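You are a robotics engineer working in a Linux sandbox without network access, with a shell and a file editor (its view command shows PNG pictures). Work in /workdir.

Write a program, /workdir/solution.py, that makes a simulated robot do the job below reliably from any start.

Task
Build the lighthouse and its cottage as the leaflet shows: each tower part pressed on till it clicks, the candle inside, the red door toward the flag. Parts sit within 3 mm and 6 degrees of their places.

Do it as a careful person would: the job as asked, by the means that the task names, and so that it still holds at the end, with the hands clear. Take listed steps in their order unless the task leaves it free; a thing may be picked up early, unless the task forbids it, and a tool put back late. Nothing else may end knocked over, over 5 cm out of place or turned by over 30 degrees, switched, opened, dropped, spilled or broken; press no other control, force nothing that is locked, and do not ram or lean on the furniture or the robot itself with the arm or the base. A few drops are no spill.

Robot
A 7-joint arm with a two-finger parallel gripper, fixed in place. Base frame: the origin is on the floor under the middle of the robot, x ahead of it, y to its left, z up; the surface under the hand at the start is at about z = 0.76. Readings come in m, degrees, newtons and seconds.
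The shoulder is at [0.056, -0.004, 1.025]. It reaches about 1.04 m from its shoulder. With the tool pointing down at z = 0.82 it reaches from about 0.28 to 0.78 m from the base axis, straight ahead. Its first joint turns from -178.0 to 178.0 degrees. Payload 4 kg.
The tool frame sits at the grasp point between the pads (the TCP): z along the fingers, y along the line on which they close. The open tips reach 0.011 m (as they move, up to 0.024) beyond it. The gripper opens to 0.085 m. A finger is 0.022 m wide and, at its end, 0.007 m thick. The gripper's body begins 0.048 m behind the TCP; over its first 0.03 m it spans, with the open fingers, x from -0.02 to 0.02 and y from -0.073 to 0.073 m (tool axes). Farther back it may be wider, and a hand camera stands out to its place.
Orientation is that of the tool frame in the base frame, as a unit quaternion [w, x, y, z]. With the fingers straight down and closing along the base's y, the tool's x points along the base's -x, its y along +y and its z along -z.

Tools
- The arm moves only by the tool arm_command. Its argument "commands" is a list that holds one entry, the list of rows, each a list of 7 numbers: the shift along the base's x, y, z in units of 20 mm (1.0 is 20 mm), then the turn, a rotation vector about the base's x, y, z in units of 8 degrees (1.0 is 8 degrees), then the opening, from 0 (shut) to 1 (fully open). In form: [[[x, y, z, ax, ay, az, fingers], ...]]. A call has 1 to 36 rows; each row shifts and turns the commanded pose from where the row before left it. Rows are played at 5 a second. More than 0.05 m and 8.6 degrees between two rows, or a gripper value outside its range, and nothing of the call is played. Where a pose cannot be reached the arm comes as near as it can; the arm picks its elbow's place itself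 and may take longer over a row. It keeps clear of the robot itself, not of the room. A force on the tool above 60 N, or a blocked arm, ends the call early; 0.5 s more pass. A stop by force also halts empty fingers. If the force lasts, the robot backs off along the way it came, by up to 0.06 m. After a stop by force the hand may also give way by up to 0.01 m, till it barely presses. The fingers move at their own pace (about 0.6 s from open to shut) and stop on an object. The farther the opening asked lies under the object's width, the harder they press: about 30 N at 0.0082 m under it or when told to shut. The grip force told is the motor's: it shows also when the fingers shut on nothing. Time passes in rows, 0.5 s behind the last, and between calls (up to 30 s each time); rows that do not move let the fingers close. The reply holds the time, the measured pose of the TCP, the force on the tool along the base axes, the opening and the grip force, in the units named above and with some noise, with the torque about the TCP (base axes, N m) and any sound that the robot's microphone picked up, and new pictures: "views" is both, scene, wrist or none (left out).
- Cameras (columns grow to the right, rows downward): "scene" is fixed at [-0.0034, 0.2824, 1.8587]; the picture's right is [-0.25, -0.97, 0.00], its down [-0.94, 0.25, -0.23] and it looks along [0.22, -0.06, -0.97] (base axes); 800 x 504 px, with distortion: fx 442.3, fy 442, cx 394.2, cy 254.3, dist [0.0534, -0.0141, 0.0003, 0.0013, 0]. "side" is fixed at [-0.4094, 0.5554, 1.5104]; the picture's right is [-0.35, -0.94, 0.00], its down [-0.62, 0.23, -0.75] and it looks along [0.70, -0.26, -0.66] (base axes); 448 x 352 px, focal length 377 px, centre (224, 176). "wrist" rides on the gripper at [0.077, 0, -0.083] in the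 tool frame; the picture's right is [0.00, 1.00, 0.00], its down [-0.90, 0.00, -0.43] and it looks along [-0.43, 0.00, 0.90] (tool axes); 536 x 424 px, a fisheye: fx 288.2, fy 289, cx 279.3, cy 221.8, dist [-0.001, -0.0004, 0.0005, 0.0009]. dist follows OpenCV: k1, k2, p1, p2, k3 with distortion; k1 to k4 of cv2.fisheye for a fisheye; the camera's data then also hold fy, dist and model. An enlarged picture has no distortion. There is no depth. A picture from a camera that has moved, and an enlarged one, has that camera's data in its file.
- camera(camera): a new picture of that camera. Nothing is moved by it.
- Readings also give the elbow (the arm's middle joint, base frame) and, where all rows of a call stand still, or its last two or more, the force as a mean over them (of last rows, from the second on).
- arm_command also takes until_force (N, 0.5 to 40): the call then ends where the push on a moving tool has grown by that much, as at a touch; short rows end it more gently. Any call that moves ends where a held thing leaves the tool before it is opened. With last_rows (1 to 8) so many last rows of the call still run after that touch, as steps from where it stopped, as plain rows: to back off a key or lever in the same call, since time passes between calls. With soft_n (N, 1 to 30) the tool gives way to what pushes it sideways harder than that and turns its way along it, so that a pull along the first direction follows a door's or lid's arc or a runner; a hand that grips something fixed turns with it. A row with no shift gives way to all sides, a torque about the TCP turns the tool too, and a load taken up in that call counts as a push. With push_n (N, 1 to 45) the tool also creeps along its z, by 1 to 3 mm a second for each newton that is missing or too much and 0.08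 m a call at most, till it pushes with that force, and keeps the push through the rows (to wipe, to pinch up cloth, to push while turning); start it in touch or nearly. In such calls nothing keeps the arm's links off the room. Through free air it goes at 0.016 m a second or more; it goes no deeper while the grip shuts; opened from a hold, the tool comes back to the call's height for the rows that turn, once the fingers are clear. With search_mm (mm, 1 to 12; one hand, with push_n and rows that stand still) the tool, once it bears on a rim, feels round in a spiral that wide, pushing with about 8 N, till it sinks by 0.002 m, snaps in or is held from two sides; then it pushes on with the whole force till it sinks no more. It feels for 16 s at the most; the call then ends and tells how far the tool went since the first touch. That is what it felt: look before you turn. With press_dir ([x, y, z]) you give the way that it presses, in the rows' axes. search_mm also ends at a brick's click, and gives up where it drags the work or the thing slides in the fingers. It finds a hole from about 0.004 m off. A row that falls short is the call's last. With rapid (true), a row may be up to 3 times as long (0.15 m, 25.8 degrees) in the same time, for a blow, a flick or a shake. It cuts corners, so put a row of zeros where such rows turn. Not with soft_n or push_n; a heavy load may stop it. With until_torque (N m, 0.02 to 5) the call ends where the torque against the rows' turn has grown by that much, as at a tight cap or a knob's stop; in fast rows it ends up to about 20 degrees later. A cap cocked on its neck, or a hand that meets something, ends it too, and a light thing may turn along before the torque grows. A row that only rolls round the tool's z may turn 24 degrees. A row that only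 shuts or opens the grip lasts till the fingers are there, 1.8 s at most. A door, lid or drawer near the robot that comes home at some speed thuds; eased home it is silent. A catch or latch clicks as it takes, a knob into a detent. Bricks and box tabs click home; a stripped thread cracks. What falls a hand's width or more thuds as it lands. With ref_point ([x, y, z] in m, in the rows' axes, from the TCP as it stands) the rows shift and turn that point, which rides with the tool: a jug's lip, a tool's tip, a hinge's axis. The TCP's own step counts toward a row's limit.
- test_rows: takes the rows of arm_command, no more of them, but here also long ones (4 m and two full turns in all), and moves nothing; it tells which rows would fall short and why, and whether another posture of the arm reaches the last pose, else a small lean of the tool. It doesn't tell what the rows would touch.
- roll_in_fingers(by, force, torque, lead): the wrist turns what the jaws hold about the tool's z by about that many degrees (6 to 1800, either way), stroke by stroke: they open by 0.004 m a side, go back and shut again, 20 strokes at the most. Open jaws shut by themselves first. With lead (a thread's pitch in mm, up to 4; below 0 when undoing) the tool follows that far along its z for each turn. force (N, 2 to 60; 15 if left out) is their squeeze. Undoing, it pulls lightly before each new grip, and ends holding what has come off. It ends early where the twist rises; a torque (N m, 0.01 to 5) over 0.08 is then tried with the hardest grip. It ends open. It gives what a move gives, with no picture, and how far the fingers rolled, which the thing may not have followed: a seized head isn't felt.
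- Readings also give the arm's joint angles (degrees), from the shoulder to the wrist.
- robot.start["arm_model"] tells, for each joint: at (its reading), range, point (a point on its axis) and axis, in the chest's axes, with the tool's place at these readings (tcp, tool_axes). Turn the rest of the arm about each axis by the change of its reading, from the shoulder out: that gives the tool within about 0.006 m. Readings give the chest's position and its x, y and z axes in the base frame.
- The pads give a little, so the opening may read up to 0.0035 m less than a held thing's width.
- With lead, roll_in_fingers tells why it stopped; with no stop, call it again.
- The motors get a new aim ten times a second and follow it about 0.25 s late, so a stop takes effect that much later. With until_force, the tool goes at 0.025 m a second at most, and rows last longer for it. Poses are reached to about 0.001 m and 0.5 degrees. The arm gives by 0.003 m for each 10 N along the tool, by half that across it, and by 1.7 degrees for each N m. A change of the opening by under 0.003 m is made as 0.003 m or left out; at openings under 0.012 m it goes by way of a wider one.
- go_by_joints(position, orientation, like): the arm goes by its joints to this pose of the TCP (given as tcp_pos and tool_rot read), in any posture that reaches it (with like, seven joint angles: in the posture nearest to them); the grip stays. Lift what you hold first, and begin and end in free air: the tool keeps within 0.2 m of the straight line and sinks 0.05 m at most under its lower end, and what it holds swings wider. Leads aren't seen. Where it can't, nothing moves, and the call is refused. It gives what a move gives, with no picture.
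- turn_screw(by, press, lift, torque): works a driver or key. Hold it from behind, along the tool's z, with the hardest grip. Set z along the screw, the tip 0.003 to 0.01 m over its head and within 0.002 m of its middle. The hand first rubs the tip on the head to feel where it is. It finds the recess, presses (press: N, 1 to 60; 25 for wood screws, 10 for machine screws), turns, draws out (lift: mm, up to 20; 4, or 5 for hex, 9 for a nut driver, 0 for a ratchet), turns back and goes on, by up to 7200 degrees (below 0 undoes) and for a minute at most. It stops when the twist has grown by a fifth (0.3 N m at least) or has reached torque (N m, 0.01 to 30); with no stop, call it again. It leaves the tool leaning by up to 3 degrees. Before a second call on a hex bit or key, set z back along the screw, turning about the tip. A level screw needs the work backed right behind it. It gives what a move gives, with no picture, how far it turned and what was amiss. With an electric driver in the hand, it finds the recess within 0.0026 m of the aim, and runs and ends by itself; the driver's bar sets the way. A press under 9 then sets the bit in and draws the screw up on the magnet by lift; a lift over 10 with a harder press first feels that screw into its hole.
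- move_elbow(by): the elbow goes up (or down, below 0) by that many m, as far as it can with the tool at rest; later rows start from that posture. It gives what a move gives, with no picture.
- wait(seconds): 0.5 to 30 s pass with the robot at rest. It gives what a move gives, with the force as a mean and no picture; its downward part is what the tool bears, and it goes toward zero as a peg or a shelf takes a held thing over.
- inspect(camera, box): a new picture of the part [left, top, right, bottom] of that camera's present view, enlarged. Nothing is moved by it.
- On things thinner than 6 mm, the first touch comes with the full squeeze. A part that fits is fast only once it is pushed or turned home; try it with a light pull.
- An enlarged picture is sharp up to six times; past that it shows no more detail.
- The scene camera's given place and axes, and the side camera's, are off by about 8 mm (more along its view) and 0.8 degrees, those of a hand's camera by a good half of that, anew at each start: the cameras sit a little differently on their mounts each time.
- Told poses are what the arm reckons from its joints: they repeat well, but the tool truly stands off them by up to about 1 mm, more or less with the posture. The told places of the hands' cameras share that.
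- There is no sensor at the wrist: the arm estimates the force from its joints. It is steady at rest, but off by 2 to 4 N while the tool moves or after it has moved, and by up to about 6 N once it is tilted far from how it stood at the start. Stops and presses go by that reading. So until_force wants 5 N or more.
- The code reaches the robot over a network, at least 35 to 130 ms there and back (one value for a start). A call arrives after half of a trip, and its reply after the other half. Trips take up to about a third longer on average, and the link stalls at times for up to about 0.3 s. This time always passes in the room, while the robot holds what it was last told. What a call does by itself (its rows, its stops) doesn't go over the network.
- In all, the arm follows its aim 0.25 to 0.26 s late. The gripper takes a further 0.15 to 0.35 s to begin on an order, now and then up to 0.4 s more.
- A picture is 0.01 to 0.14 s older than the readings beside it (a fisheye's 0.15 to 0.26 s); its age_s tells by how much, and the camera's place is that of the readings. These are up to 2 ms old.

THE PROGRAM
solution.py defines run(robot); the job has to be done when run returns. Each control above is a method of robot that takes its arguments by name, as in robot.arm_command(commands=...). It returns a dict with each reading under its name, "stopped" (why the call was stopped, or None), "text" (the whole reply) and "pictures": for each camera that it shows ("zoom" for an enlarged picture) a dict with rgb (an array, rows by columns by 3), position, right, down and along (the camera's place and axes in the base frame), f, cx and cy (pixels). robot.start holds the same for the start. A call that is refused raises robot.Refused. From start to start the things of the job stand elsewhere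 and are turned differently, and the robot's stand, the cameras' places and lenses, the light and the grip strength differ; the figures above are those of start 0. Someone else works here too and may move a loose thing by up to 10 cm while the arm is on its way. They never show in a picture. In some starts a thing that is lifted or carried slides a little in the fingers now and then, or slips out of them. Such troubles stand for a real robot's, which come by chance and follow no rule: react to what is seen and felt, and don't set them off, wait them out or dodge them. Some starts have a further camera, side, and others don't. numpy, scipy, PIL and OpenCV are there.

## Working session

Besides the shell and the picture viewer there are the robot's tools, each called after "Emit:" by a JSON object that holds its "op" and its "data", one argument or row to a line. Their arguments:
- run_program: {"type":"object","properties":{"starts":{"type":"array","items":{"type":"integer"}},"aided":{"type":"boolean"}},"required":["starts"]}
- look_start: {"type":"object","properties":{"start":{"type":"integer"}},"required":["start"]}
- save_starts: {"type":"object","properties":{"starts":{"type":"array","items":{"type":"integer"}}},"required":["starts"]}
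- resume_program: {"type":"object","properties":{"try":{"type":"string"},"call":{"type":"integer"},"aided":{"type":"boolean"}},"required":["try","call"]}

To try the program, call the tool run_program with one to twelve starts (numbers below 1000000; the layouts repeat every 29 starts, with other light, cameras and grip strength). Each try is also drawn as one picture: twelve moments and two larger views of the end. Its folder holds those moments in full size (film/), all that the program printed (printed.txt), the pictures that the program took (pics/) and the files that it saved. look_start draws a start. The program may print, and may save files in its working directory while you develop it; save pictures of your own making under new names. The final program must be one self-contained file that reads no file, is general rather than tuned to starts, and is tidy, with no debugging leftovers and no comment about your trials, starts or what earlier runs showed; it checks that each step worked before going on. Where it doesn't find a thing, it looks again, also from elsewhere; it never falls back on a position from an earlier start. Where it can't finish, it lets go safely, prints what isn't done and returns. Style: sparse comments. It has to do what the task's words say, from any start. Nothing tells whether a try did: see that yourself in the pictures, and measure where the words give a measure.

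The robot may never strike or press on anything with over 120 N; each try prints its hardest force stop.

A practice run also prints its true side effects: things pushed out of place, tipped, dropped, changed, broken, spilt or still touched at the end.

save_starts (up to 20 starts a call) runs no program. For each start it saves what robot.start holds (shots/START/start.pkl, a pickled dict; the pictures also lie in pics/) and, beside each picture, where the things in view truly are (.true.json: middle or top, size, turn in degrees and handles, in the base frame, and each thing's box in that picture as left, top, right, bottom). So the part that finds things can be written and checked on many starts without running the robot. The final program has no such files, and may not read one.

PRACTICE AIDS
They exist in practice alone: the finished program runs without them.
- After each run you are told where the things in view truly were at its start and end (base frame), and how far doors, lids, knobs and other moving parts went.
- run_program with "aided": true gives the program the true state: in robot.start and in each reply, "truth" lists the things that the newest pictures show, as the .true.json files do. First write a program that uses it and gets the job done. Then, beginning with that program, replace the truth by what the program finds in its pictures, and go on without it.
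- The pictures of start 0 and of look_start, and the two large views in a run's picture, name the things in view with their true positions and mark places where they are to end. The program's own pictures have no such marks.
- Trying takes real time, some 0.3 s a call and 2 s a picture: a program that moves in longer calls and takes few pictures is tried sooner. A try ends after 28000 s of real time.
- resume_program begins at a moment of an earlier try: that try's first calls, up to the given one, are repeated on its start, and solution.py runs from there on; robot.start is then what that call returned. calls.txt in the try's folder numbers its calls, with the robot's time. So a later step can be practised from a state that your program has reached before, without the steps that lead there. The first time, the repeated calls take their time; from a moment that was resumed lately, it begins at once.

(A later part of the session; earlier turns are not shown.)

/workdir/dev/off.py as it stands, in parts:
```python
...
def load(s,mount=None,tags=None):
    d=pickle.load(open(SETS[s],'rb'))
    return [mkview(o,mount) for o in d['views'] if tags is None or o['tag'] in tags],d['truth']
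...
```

```bash
cd /workdir && cat > /tmp/dr.py <<'E'
import pickle,sys,numpy as np
np.set_printoptions(precision=1,suppress=True,linewidth=200)
for r in sys.argv[2:]:
    L=pickle.load(open(f'runs/{r}/log.pkl','rb'))
    print(r)
    for e in L['log'][:int(sys.argv[1])]:
        if e['kw']['camera']!='wrist': continue
        R,p=e['told']; c=np.array(e['pic']['position'])
        print(e['n'],'cam in tool',(R.T@(c-p)-[.077,0,-.083])*1e3,'base',(c-p-R@[.077,0,-.083])*1e3,'p',p*1e3,e['who'][-3:])
E
python3 /tmp/dr.py 24 062_start3017 062_start3030; sed -n 1,75p src/c_vision.py
```

```text
062_start3017
4 cam in tool [-2.9  0.6  7.3] base [-0.7 -1.3 -7.7] p [ 448.   342.8 1092.1] ['find_island', 'look_wide', 'picture']
5 cam in tool [-2.9  0.6  7.3] base [-0.7 -1.3 -7.7] p [ 448.   342.8 1092.1] ['find_island', 'look', 'picture']
8 cam in tool [-3.6  1.1  7.1] base [ 3.9 -3.9 -5.9] p [464.9 383.1 905. ] ['gauge', 'look', 'picture']
11 cam in tool [-3.   0.9  7.6] base [ 2.7 -2.4 -7.4] p [377.  365.1 964. ] ['gauge', 'look', 'picture']
14 cam in tool [-2.8 -0.9  6.9] base [-2.5  3.9 -5.8] p [461.7 385.4 905.4] ['gauge', 'look', 'picture']
17 cam in tool [-2.8  0.4  7.2] base [-0.9 -1.  -7.7] p [427.  358.5 870.6] ['gauge', 'look', 'picture']
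20 cam in tool [-3.   0.4  7.6] base [-0.8 -1.2 -8. ] p [ 436.1  360.3 1100.3] ['survey', 'look_wide', 'picture']
23 cam in tool [-2.6  0.1  7.5] base [-0.2 -2.9 -7.4] p [ 577.   265.4 1081.3] ['views_of', 'look', 'picture']
26 cam in tool [-2.6  0.2  7.3] base [-1.6  2.  -7.3] p [ 631.2   60.3 1081.2] ['views_of', 'look', 'picture']
29 cam in tool [-3.5  0.8  7.8] base [ 2.6 -2.9 -7.6] p [ 131.2  619.3 1081.3] ['views_of', 'look', 'picture']
32 cam in tool [-3.6  1.   7.2] base [-2.2 -1.2 -7.7] p [ 325.7  546.7 1081.8] ['views_of', 'look', 'picture']
35 cam in tool [-3.   0.9  7.7] base [ 2.3 -5.  -6.2] p [627.7 199.4 893. ] ['views_of', 'look', 'picture']
38 cam in tool [-2.6 -0.7  7.5] base [-0.4  5.1 -6.2] p [633.4 168.5 891.9] ['views_of', 'look', 'picture']
41 cam in tool [-3.5 -1.1  7. ] base [-0.8  3.5 -7. ] p [691.  193.2 843.7] ['reach_for', 'look', 'picture']
50 cam in tool [-2.9  1.   7.1] base [-0.9 -2.9 -7.1] p [494.2 327.8 859.6] ['line_up', 'look', 'picture']
51 cam in tool [-2.9  1.   7.1] base [-0.9 -2.9 -7.1] p [494.2 327.8 859.6] ['look_at_load', 'look', 'picture']
54 cam in tool [-3.   0.8  7.1] base [-1.2 -3.  -7. ] p [524.3 374.7 839.4] ['look_at_load', 'look', 'picture']
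65 cam in tool [-3.3  0.9  7.7] base [ 3.8 -4.3 -6.2] p [462.8 352.4 912.9] ['views_of', 'look', 'picture']
68 cam in tool [-3.  -0.5  7.6] base [-2.5  4.6 -6.3] p [478.8 324.7 912.7] ['views_of', 'look', 'picture']
71 cam in tool [-3.2  1.1  7.8] base [ 3.3  2.  -7.6] p [471.3 266.  888.2] ['face', 'look', 'picture']
76 cam in tool [-2.3 -0.1  8.1] base [ 1.5 -4.4 -7. ] p [723.8 112.2 875.8] ['views_of', 'look', 'picture']
79 cam in tool [-2.9 -0.7  7.6] base [ 0.   5.3 -6.1] p [730.2  84.2 874.8] ['views_of', 'look', 'picture']
82 cam in tool [-2.5 -0.3  7.4] base [-0.8 -0.7 -7.8] p [755.4 107.4 835.8] ['reach_for', 'look', 'picture']
062_start3030
4 cam in tool [-1.1 -0.5 -0.7] base [-1.1 -0.7  0.5] p [ 285.7  386.8 1093.7] ['find_island', 'look_wide', 'picture']
5 cam in tool [-1.2 -0.6 -0.8] base [-1.2 -0.7  0.5] p [ 285.7  386.8 1093.7] ['find_island', 'look', 'picture']
8 cam in tool [-0.  -1.  -0.3] base [-0.8 -0.6  0.1] p [315.4 400.6 927. ] ['gauge', 'look', 'picture']
11 cam in tool [-0.7 -0.3 -0.8] base [-1.1 -0.2  0.3] p [211.3 381.8 978.2] ['gauge', 'look', 'picture']
14 cam in tool [-1.3  1.  -0.2] base [-1.5 -0.4  0.4] p [316.  401.4 925. ] ['gauge', 'look', 'picture']
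17 cam in tool [-0.6 -0.7 -0.4] base [-1.   0.1  0.3] p [282.7 375.2 891.5] ['gauge', 'look', 'picture']
20 cam in tool [-0.5 -1.1 -0.3] base [-1.1 -0.5  0.2] p [ 319.6  352.9 1092.5] ['survey', 'look_wide', 'picture']
23 cam in tool [-1.4  0.1 -0.6] base [-1.5 -0.5  0.3] p [ 503.7  292.8 1072.7] ['views_of', 'look', 'picture']
26 cam in tool [-1. -0. -0.] base [-0.9 -0.2 -0.1] p [ 573.2   90.9 1074.2] ['views_of', 'look', 'picture']
29 cam in tool [-0.7 -0.8 -0.5] base [-1.  -0.6  0. ] p [  33.7  627.3 1074.4] ['views_of', 'look', 'picture']
32 cam in tool [-0.8 -0.5 -0.1] base [-0.6 -0.7  0.1] p [ 241.9  580.4 1073.9] ['views_of', 'look', 'picture']
37 cam in tool [-1.2 -0.6 -0.7] base [-1.3 -0.7  0.3] p [605.8 255.6 885.8] ['views_of', 'look', 'picture']
40 cam in tool [-0.8  0.4 -0.6] base [-1.  -0.4  0.3] p [619.3 221.7 885.8] ['views_of', 'look', 'picture']
43 cam in tool [-0.7 -0.1 -0.8] base [-1.  -0.3  0.1] p [563.2 217.3 858.7] ['face', 'look', 'picture']
46 cam in tool [-0.2  1.1 -0.1] base [-1.1 -0.3  0.1] p [670.2 261.5 839.9] ['reach_for', 'look', 'picture']
57 cam in tool [ 0.  -0.9 -0.6] base [-0.8 -0.5  0.6] p [318.1 404.  853.7] ['line_up', 'look', 'picture']
58 cam in tool [ 0.  -0.9 -0.7] base [-0.8 -0.5  0.7] p [318.1 404.  853.7] ['look_at_load', 'look', 'picture']
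61 cam in tool [-0.1 -0.9 -0.4] base [-0.8 -0.6  0.4] p [291.3 447.5 832.7] ['look_at_load', 'look', 'picture']
72 cam in tool [-0.6 -0.8 -0.7] base [-0.9 -0.7  0.3] p [241.2 405.6 907.7] ['views_of', 'look', 'picture']
75 cam in tool [-1.4 -0.3 -0.2] base [-1.4 -0.2  0.4] p [272.5 386.6 908.3] ['views_of', 'look', 'picture']
78 cam in tool [-1.1 -0.6 -0.8] base [-1.4 -0.5  0.4] p [634.9 192.2 871.9] ['views_of', 'look', 'picture']
81 cam in tool [-0.7  0.8 -0.5] base [-1.1 -0.5  0.1] p [645.  158.2 873.6] ['views_of', 'look', 'picture']
84 cam in tool [-1.3  0.3  0. ] base [-1.2 -0.4 -0. ] p [727.6 210.4 832.8] ['reach_for', 'look', 'picture']


# ---------------------------------------------------------------- seeing

# log(red / green), log(blue / green) and how far a shade may stray from them
HUES = {"grass": (-0.25, -0.69, 0.26), "cloth": (-1.1, 0.67, 0.55), "wood": (0.21, -0.45, 0.2),
        "white": (0.03, -0.08, 0.15), "cream": (0.1, -0.3, 0.18), "red": (1.3, -0.15, 0.65),
        "navy": (-0.1, 0.45, 0.3), "yellow": (0.27, -1.3, 0.55)}
BINS = 8


def percent(shares):
    return np.rint(100 * shares).astype(np.int8)


class View:
    """An undistorted picture with the place of its camera and, for the hand camera, of the tool."""

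    def __init__(self, picture, cast=0.0):
        self.rgb, self.cast = picture["rgb"], cast
        self.size = np.array(self.rgb.shape[1::-1])
        self.f, self.centre = picture["f"], np.array([picture["cx"], picture["cy"]])
        self.told = Pose(np.stack([picture[k] for k in ("right", "down", "along")], 1), picture["position"])
        self.pose, self.tool, self.gap = self.told, None, None
        lab = cv2.GaussianBlur(cv2.cvtColor(self.rgb.astype(np.float32) / 255, cv2.COLOR_RGB2Lab), (0, 0), 0.9)
        self.gx, self.gy = cv2.Sobel(lab, -1, 1, 0, scale=1 / 8), cv2.Sobel(lab, -1, 0, 1, scale=1 / 8)
        self.noise = float(np.median(np.sqrt((self.gx ** 2 + self.gy ** 2).sum(2))))

    def hues(self):
        logs = np.log(cv2.GaussianBlur(self.rgb.astype(np.float32), (0, 0), 1) + 8)
        return logs[..., ::2] - logs[..., 1:2]

    def cast_by(self, colour, points):
        """How far the camera's hues are off, going by points of a known colour."""
        return np.median(self.hues()[self.pixels(points[~self.covered(points)])], 0) - HUES[colour][:2]

    def tints(self):
        """How well each pixel suits each colour, in per cent and in the order of HUES."""
        red, blue = (self.hues() - np.float32(self.cast)).transpose(2, 0, 1)
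        return np.stack([percent(np.exp(-(((red - u) ** 2 + (blue - v) ** 2) / spread ** 2) ** 2))
                         for u, v, spread in HUES.values()])

    def strokes(self):
        """The strength of edges at each pixel, in per cent, by their direction."""
        xx, xy, yy = ((a * b).sum(2) for a, b in ((self.gx, self.gx), (self.gx, self.gy), (self.gy, self.gy)))
        across = [np.sqrt(np.abs(xx * c * c + 2 * xy * c * s + yy * s * s))
                  for c, s, _ in circle(2 * BINS)[:BINS].tolist()]
        return np.stack([percent(self.strength(across[i], across[i - BINS // 2])) for i in range(BINS)])

    def layers(self, reach):
        """Strokes spread over reach pixels, then the tints; the picture's rim stands for what is unseen."""
        disc = cv2.getStructuringElement(cv2.MORPH_ELLIPSE, (2 * int(0.6 * reach + 0.5) + 1,) * 2)
        spread = [cv2.GaussianBlur(cv2.dilate(s / np.float32(100), disc), (0, 0), 0.5 * reach) for s in self.strokes]
        common = 0.5 * sum(spread) / BINS
        layers = np.stack([*(percent(s - common) for s in spread), *self.tints])
        layers[:, [0, -1]] = layers[:, :, [0, -1]] = 20
        return layers

    def pixels(self, points):
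        """Rows and columns, kept inside the picture."""
        uv = np.clip(self.project(points) + 0.5, 0, self.size - 1).astype(int)
        return uv[..., 1], uv[..., 0]

    def tint(self, colour, points):
        return self.tints[list(HUES).index(colour)][self.pixels(points)] / 100 * self.holds(self.project(points))

    def correct(self, mount):
        self.pose = self.tool @ mount @ self.tool.inv() @ self.told

    def project(self, points):
        q = self.pose.into(points)
        return q[..., :2] / np.maximum(q[..., 2:], 1e-3) * self.f + self.centre
```

```bash
cd /workdir && cat > /tmp/dr2.py <<'E'
import pickle,sys,glob,numpy as np
np.set_printoptions(precision=1,suppress=True,linewidth=200,floatmode='fixed')
seen=set()
for f in sorted(glob.glob('runs/*/log.pkl'),reverse=True):
    st=int(f.split('start')[1].split('/')[0])
    if st in seen: continue
    try: L=pickle.load(open(f,'rb'))
    except Exception as e: continue
    if not isinstance(L,dict) or 'log' not in L: continue
    A=[];y=[]
    for e in L['log']:
        if e.get('kw',{}).get('camera')!='wrist': continue
        R,p=e['told']; c=np.array(e['pic']['position'])
        A.append(np.hstack([R,np.eye(3)])); y.append((c-p-R@[.077,0,-.083])*1e3)
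    if len(A)<12: continue
    seen.add(st)
    A=np.vstack(A);y=np.concatenate(y)
    x=np.linalg.lstsq(A,y,rcond=None)[0]
    print(f.split('/')[1],st%29,'tool',x[:3],'base',x[3:],'res %.2f'%np.std(A@x-y),'mount',L['mount'] and ((L['mount'][0]@[.077,0,-.083]+L['mount'][1]-[.077,0,-.083])*1e3))
E
python3 /tmp/dr2.py
```

```text
062_start3040 24 tool [-0.1  0.1  0.0] base [0.8 0.7 0.3] res 0.18 mount [ 0.7 -2.5 -1.8]
062_start3032 16 tool [-0.1  0.0 -0.0] base [-0.8  0.5  0.3] res 0.18 mount [-3.3 -2.4  1.0]
062_start3031 15 tool [-0.1 -0.0 -0.0] base [-0.8 -0.6  0.2] res 0.17 mount [-2.8 -0.9  4.0]
062_start3030 14 tool [-0.2  0.0 -0.0] base [-1.0 -0.4  0.2] res 0.18 mount [-7.2 -0.8  8.3]
062_start3026 10 tool [-0.1  0.1  0.1] base [0.9 0.2 0.3] res 0.19 mount [-4.0 10.1  6.0]
062_start3025 9 tool [-0.2 -0.0  0.1] base [0.6 0.9 0.3] res 0.20 mount [ 2.0 -1.3 -7.9]
062_start3024 8 tool [-0.1 -0.0  0.0] base [ 0.8 -0.8  0.3] res 0.20 mount [0.5 1.0 1.0]
062_start3019 3 tool [-0.2  0.0 -0.0] base [-0.9  0.7  0.2] res 0.19 mount [ 0.6 -3.8 -7.5]
062_start3017 1 tool [-3.7  0.1  7.3] base [1.0 0.2 0.0] res 0.20 mount [  9.5  -1.7 -16.5]
062_start3016 0 tool [0.4 0.0 0.8] base [ 0.6 -0.4  0.2] res 0.19 mount [ -0.8   3.3 -13.8]
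061_start769 15 tool [-0.2  0.0  0.0] base [0.4 0.6 0.2] res 0.18 mount [-3.5  2.5 -4.4]
061_start2154 8 tool [-0.2  0.1  0.0] base [0.7 0.8 0.3] res 0.18 mount [-0.4 -4.2 -4.4]
061_start2080 21 tool [-0.1 -0.0  0.1] base [1.0 0.1 0.3] res 0.18 mount [-1.2  4.6  6.9]
061_start2002 1 tool [-0.1  0.1 -0.1] base [0.6 0.7 0.2] res 0.18 mount [-1.7 -0.9 -0.4]
060_start5032 15 tool [-0.2 -0.0  0.0] base [ 0.2 -0.7  0.2] res 0.17 mount [-1.0  0.1  2.0]
060_start2126 9 tool [-0.2  0.1  0.2] base [-0.1 -0.9  0.2] res 0.16 mount [  5.0  -5.7 -10.7]
060_start1104 2 tool [-0.1 -0.0 -0.0] base [0.9 0.1 0.2] res 0.20 mount [-5.8  2.0  3.5]
059_start2086 27 tool [-0.2 -0.0 -0.1] base [-0.2  0.8  0.1] res 0.18 mount [-0.9 -0.6 -0.6]
059_start2054 24 tool [-0.1 -0.0  0.0] base [-0.5 -0.6  0.2] res 0.21 mount [ 2.3 -3.3 -0.3]
053_start2091 3 tool [-0.2 -0.0 -0.1] base [-0.7 -0.6  0.2] res 0.17 mount [-0.6 -2.6  1.2]
053_start2082 23 tool [-0.2  0.0 -0.0] base [-0.8  0.7  0.3] res 0.18 mount [ 5.2  1.4 -5.9]
053_start2073 14 tool [-0.2 -0.0 -0.2] base [-0.9 -0.6  0.1] res 0.18 mount [ 1.9 -2.8  2.4]
053_start2066 7 tool [-0.2 -0.0 -0.0] base [-0.7  0.3  0.1] res 0.20 mount [ 1.9  2.7 -2.3]
053_start2028 27 tool [-0.2 -0.0  0.0] base [1.2 0.1 0.3] res 0.19 mount [ 0.5 -0.0 -1.3]
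043_start790 7 tool [-0.1  0.0  0.0] base [-0.3  1.0  0.3] res 0.19 mount [  4.1   1.5 -10.9]
043_start788 5 tool [-0.2  0.0 -0.0] base [-1.1  0.2  0.2] res 0.17 mount [ 1.5 -1.0 -2.6]
043_start787 4 tool [-0.1 -0.0 -0.0] base [ 0.3 -0.6  0.1] res 0.18 mount [ -1.3  -0.7 -10.5]
043_start785 2 tool [-0.1  0.0 -0.1] base [-1.0  0.4  0.2] res 0.18 mount [4.3 1.3 5.4]
043_start784 1 tool [-0.1  0.1  0.0] base [ 0.6 -0.5  0.2] res 0.17 mount [-1.8  4.3 -8.0]
043_start783 0 tool [-0.2 -0.0 -0.0] base [-0.1 -1.0  0.2] res 0.19 mount [-4.1  3.7  6.3]
043_start782 28 tool [-0.2 -0.0  0.1] base [-0.9 -0.7  0.3] res 0.19 mount [-5.6 10.4  0.6]
043_start781 27 tool [-0.1  0.0  0.1] base [-0.5  0.8  0.3] res 0.18 mount [ 0.1 -1.1 -3.4]
043_start762 8 tool [-0.1 -0.0  0.1] base [-0.6 -0.4  0.2] res 0.19 mount [-1.7 -6.7  0.9]
043_start756 2 tool [-0.1  0.0  0.0] base [0.8 0.4 0.3] res 0.18 mount [ 5.8  5.1 -0.9]
042_start777 23 tool [-0.2  0.0  0.0] base [-0.5  0.5  0.2] res 0.18 mount [-0.8 -3.3 -0.6]
042_start774 20 tool [-0.2 -0.0  0.0] base [0.1 0.7 0.2] res 0.19 mount [-0.1 -2.2 -9.1]
042_start771 17 tool [-0.1  0.0  0.1] base [ 0.5 -0.6  0.3] res 0.19 mount [-2.9 -3.1 -1.2]
042_start766 12 tool [-0.2  0.1 -0.0] base [-0.2 -1.1  0.3] res 0.18 mount [-4.9  2.1  1.3]
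042_start761 7 tool [-0.2  0.0  0.0] base [-0.7 -0.5  0.2] res 0.17 mount [-2.6  2.5 -1.9]
042_start759 5 tool [-0.1 -0.0  0.0] base [-0.7  0.7  0.3] res 0.17 mount [-0.4  1.8  1.1]
042_start758 4 tool [-0.4  0.0  0.4] base [0.7 0.5 0.1] res 0.17 mount [ 8.9 -2.4 -9.4]
042_start755 1 tool [-0.2  0.0  0.0] base [0.8 0.2 0.2] res 0.17 mount [ 2.0 -0.9 -3.9]
042_start750 25 tool [-0.1 -0.0  0.1] base [ 0.4 -0.8  0.3] res 0.17 mount [-1.2 -5.4 -0.8]
041_start744 19 tool [-0.1  0.0  0.0] base [-0.9  0.5  0.3] res 0.16 mount [-4.9 -2.2 -0.8]
041_start741 16 tool [-0.2  0.0 -0.1] base [-1.0  0.1  0.2] res 0.19 mount [ 1.0 -1.2  2.4]
041_start739 14 tool [-0.2 -0.0 -0.0] base [-0.5  1.0  0.3] res 0.19 mount [0.3 1.8 5.6]
041_start738 13 tool [-0.1  0.0  0.0] base [-0.4  0.7  0.2] res 0.18 mount [-4.5 -0.8 -3.9]
041_start736 11 tool [-0.1  0.0  0.0] base [0.8 0.0 0.2] res 0.18 mount [2.3 3.7 5.9]
041_start735 10 tool [-0.2  0.0 -0.0] base [-0.3  0.7  0.1] res 0.18 mount [ 1.8 -2.6 -4.2]
041_start734 9 tool [-0.2  0.0  0.1] base [0.8 0.4 0.3] res 0.17 mount [ -0.5  -1.7 -11.9]
041_start731 6 tool [-0.2 -0.0 -0.0] base [-0.3 -0.7  0.2] res 0.18 mount [ 4.5 -4.8  2.2]
041_start728 3 tool [-0.1  0.0  0.0] base [-0.1 -1.1  0.3] res 0.19 mount [-0.4 -0.7 -7.6]
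041_start725 0 tool [-0.2  0.0  0.0] base [-0.9  0.5  0.3] res 0.19 mount [-4.8 -1.2  4.9]
041_start606 26 tool [-0.1  0.0 -0.1] base [1.0 0.2 0.2] res 0.18 mount [-4.4 -0.2  2.6]
039_start608 28 tool [-0.1 -0.0  0.1] base [-0.2 -0.8  0.3] res 0.20 mount [-1.7 -3.4 -1.0]
039_start607 27 tool [-0.2 -0.0  0.0] base [-0.3  0.8  0.2] res 0.17 mount [-3.4  2.3  9.8]
039_start605 25 tool [-0.1  0.0 -0.0] base [ 0.5 -0.4  0.2] res 0.18 mount [-4.1 -0.7  2.9]
039_start604 24 tool [-0.2  0.0  0.1] base [0.3 0.7 0.3] res 0.18 mount [-4.3 -0.8  2.4]
039_start603 23 tool [-0.2 -0.0  0.1] base [0.4 0.8 0.3] res 0.18 mount [-0.2 -0.9  2.6]
039_start602 22 tool [-0.2  0.0 -0.1] base [-0.4 -1.0  0.2] res 0.19 mount [-1.0 -0.1 -3.8]
039_start601 21 tool [-0.1 -0.0  0.0] base [0.5 0.7 0.3] res 0.18 mount [ 1.5  0.8 -1.2]
039_start600 20 tool [-0.2  0.0 -0.0] base [-0.2 -0.7  0.2] res 0.18 mount [-0.2  1.7  1.9]
039_start593 13 tool [-0.2  0.0 -0.0] base [0.7 0.5 0.2] res 0.18 mount [-3.3 -6.6 -1.5]
039_start591 11 tool [-0.2  0.0 -0.0] base [ 0.5 -0.5  0.2] res 0.17 mount [ 1.2 -3.1 -5.0]
039_start587 7 tool [-0.2  0.0 -0.0] base [-0.5  1.0  0.2] res 0.18 mount [ 0.7  3.2 -2.9]
035_start90 3 tool [-0.1 -0.0 -0.0] base [ 0.9 -0.5  0.2] res 0.19 mount [ 1.7  3.7 -4.1]
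035_start76 18 tool [-0.1  0.0  0.1] base [0.5 0.6 0.4] res 0.19 mount [-2.8 -0.0  6.5]
035_start75 17 tool [-0.1 -0.0  0.1] base [-0.7  0.3  0.3] res 0.18 mount [ 4.1 -6.9 -0.9]
035_start74 16 tool [-0.2  0.1 -0.0] base [-0.8 -0.5  0.2] res 0.19 mount [-2.5  0.4 -3.3]
035_start73 15 tool [-0.1  0.0 -0.0] base [ 0.8 -0.0  0.1] res 0.17 mount [1.0 0.0 1.1]
035_start70 12 tool [-0.2  0.0 -0.2] base [ 0.7 -0.7  0.2] res 0.18 mount [-1.8 -0.1  0.8]
035_start66 8 tool [-0.2 -0.0  0.0] base [-0.2 -0.9  0.2] res 0.20 mount [-1.4  0.5 -4.7]
035_start63 5 tool [-0.1  0.0  0.1] base [-0.8 -0.4  0.3] res 0.17 mount [-1.0 -4.8 -0.5]
035_start62 4 tool [-0.2 -0.0 -0.0] base [-0.4 -0.6  0.2] res 0.18 mount [0.4 1.1 3.2]
035_start60 2 tool [-0.1  0.0  0.0] base [-0.7  0.6  0.3] res 0.18 mount [ 0.5  3.0 -0.5]
035_start59 1 tool [3.2 0.0 1.6] base [ 0.6 -0.5  0.2] res 0.19 mount [-8.3  3.5 -4.8]
035_start58 0 tool [-0.1  0.0  0.1] base [0.0 0.7 0.3] res 0.19 mount [1.7 1.2 7.3]
034_start77 19 tool [-0.2  0.0 -0.0] base [-1.0  0.0  0.2] res 0.17 mount [-2.1 -6.5  7.5]
034_start72 14 tool [-0.2  0.0  0.1] base [-0.7  0.6  0.3] res 0.18 mount [-3.0  2.9  4.8]
034_start71 13 tool [-0.2  0.1 -0.1] base [-0.4  0.6  0.1] res 0.18 mount [-6.2 -1.0  1.3]
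034_start69 11 tool [-0.2  0.1 -0.1] base [-1.0 -0.1  0.2] res 0.18 mount [-0.3 -1.0 -6.6]
034_start68 10 tool [-0.2 -0.0 -0.0] base [-0.3 -0.6  0.2] res 0.19 mount [ 3.5  2.6 -1.4]
034_start67 9 tool [-0.2  0.0  0.0] base [0.8 0.1 0.2] res 0.18 mount [-7.7 -0.3 11.0]
034_start64 6 tool [-0.2  0.0  0.1] base [-0.0 -1.0  0.3] res 0.19 mount [-0.3  4.9  1.0]
034_start61 3 tool [-0.2  0.0  0.0] base [ 0.0 -1.0  0.3] res 0.19 mount [-5.7 -0.0  0.7]
034_start39 10 tool [-0.1  0.0  0.0] base [-0.0 -0.8  0.2] res 0.19 mount [-2.0  9.3  3.4]
034_start38 9 tool [-0.2 -0.0  0.0] base [0.1 0.8 0.2] res 0.19 mount [-1.8 -1.8 -3.4]
034_start36 7 tool [-0.1  0.0  0.0] base [-0.9 -0.3  0.2] res 0.17 mount [ 4.5  1.8 -2.2]
034_start16 16 tool [-0.1  0.0 -0.1] base [-0.7  0.7  0.1] res 0.18 mount [-6.8  1.0  2.3]
023_start48 19 tool [-0.1 -0.0 -0.0] base [0.1 0.7 0.2] res 0.17 mount [ 0.8  1.1 -0.2]
023_start45 16 tool [-0.2  0.0 -0.0] base [0.7 0.6 0.2] res 0.17 mount [ 4.6  2.6 -2.0]
023_start41 12 tool [-0.1  0.1  0.1] base [-0.2 -0.8  0.3] res 0.18 mount [ 3.4  4.6 -6.5]
023_start35 6 tool [-0.2  0.0 -0.0] base [-0.5 -0.5  0.2] res 0.16 mount [0.6 3.2 3.6]
023_start32 3 tool [-0.2 -0.0 -0.0] base [-0.7  0.9  0.3] res 0.18 mount [0.7 0.5 6.8]
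023_start31 2 tool [-0.2 -0.0 -0.1] base [1.1 0.3 0.2] res 0.19 mount [-4.8 -4.1  5.1]
022_start9 9 tool [-0.1  0.0  0.1] base [0.7 0.6 0.3] res 0.18 mount [ 2.6 -0.2 -1.9]
022_start8 8 tool [-0.1  0.0  0.0] base [ 1.0 -0.5  0.3] res 0.19 mount [-0.3  3.6 -5.3]
022_start5 5 tool [-0.2  0.0  0.0] base [ 0.9 -0.3  0.2] res 0.17 mount [-2.8 -1.6  2.6]
022_start3 3 tool [-0.2 -0.0  0.0] base [ 0.7 -0.1  0.2] res 0.18 mount [ 2.9 -2.9 -4.7]
022_start2 2 tool [-0.1  0.0  0.1] base [-0.1  1.1  0.3] res 0.17 mount [ 1.3 -0.7 -2.0]
022_start14 14 tool [-0.2  0.0 -0.1] base [0.3 0.9 0.2] res 0.19 mount [ 0.8  4.8 -5.1]
022_start12 12 tool [-0.2 -0.0 -0.0] base [1.1 0.1 0.2] res 0.19 mount [ 3.4 -2.7 -8.3]
022_start10 10 tool [-0.2 -0.0 -0.0] base [-0.8 -0.8  0.3] res 0.18 mount [-2.1  1.3  4.6]
022_start0 0 tool [-0.2  0.0 -0.0] base [ 0.7 -0.1  0.2] res 0.18 mount [ 1.9 -0.6  4.4]
018_start7 7 tool [-0.1  0.0  0.0] base [0.0 0.8 0.2] res 0.19 mount [ 1.1  0.5 -5.4]
018_start18 18 tool [-0.2  0.0 -0.1] base [-0.7  0.3  0.1] res 0.19 mount [-0.3 -1.3 -6.1]
018_start17 17 tool [-0.2 -0.0  0.1] base [ 1.1 -0.2  0.2] res 0.18 mount [  2.2   0.4 -11.8]
018_start15 15 tool [-0.2 -0.0 -0.0] base [-0.5  0.8  0.2] res 0.18 mount [1.1 3.3 1.6]
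018_start13 13 tool [-0.2 -0.0  0.0] base [-0.1  1.1  0.2] res 0.18 mount [-3.0  0.6 -0.2]
018_start11 11 tool [-0.1 -0.0  0.0] base [-0.7  0.6  0.3] res 0.18 mount [0.4 1.1 4.4]
017_start4 4 tool [-0.2 -0.0  0.0] base [-1.0 -0.3  0.3] res 0.19 mount [  0.1   0.8 -11.7]
017_start19 19 tool [-0.2  0.0  0.0] base [-0.7 -0.0  0.2] res 0.18 mount [ 2.0  2.9 -4.3]
017_start1 1 tool [-0.1  0.0 -0.1] base [0.9 0.3 0.1] res 0.17 mount [-2.2 -1.9  1.8]
014_start6 6 tool [-0.1  0.0  0.1] base [-0.7 -0.3  0.3] res 0.18 mount [1.5 1.0 3.8]
```

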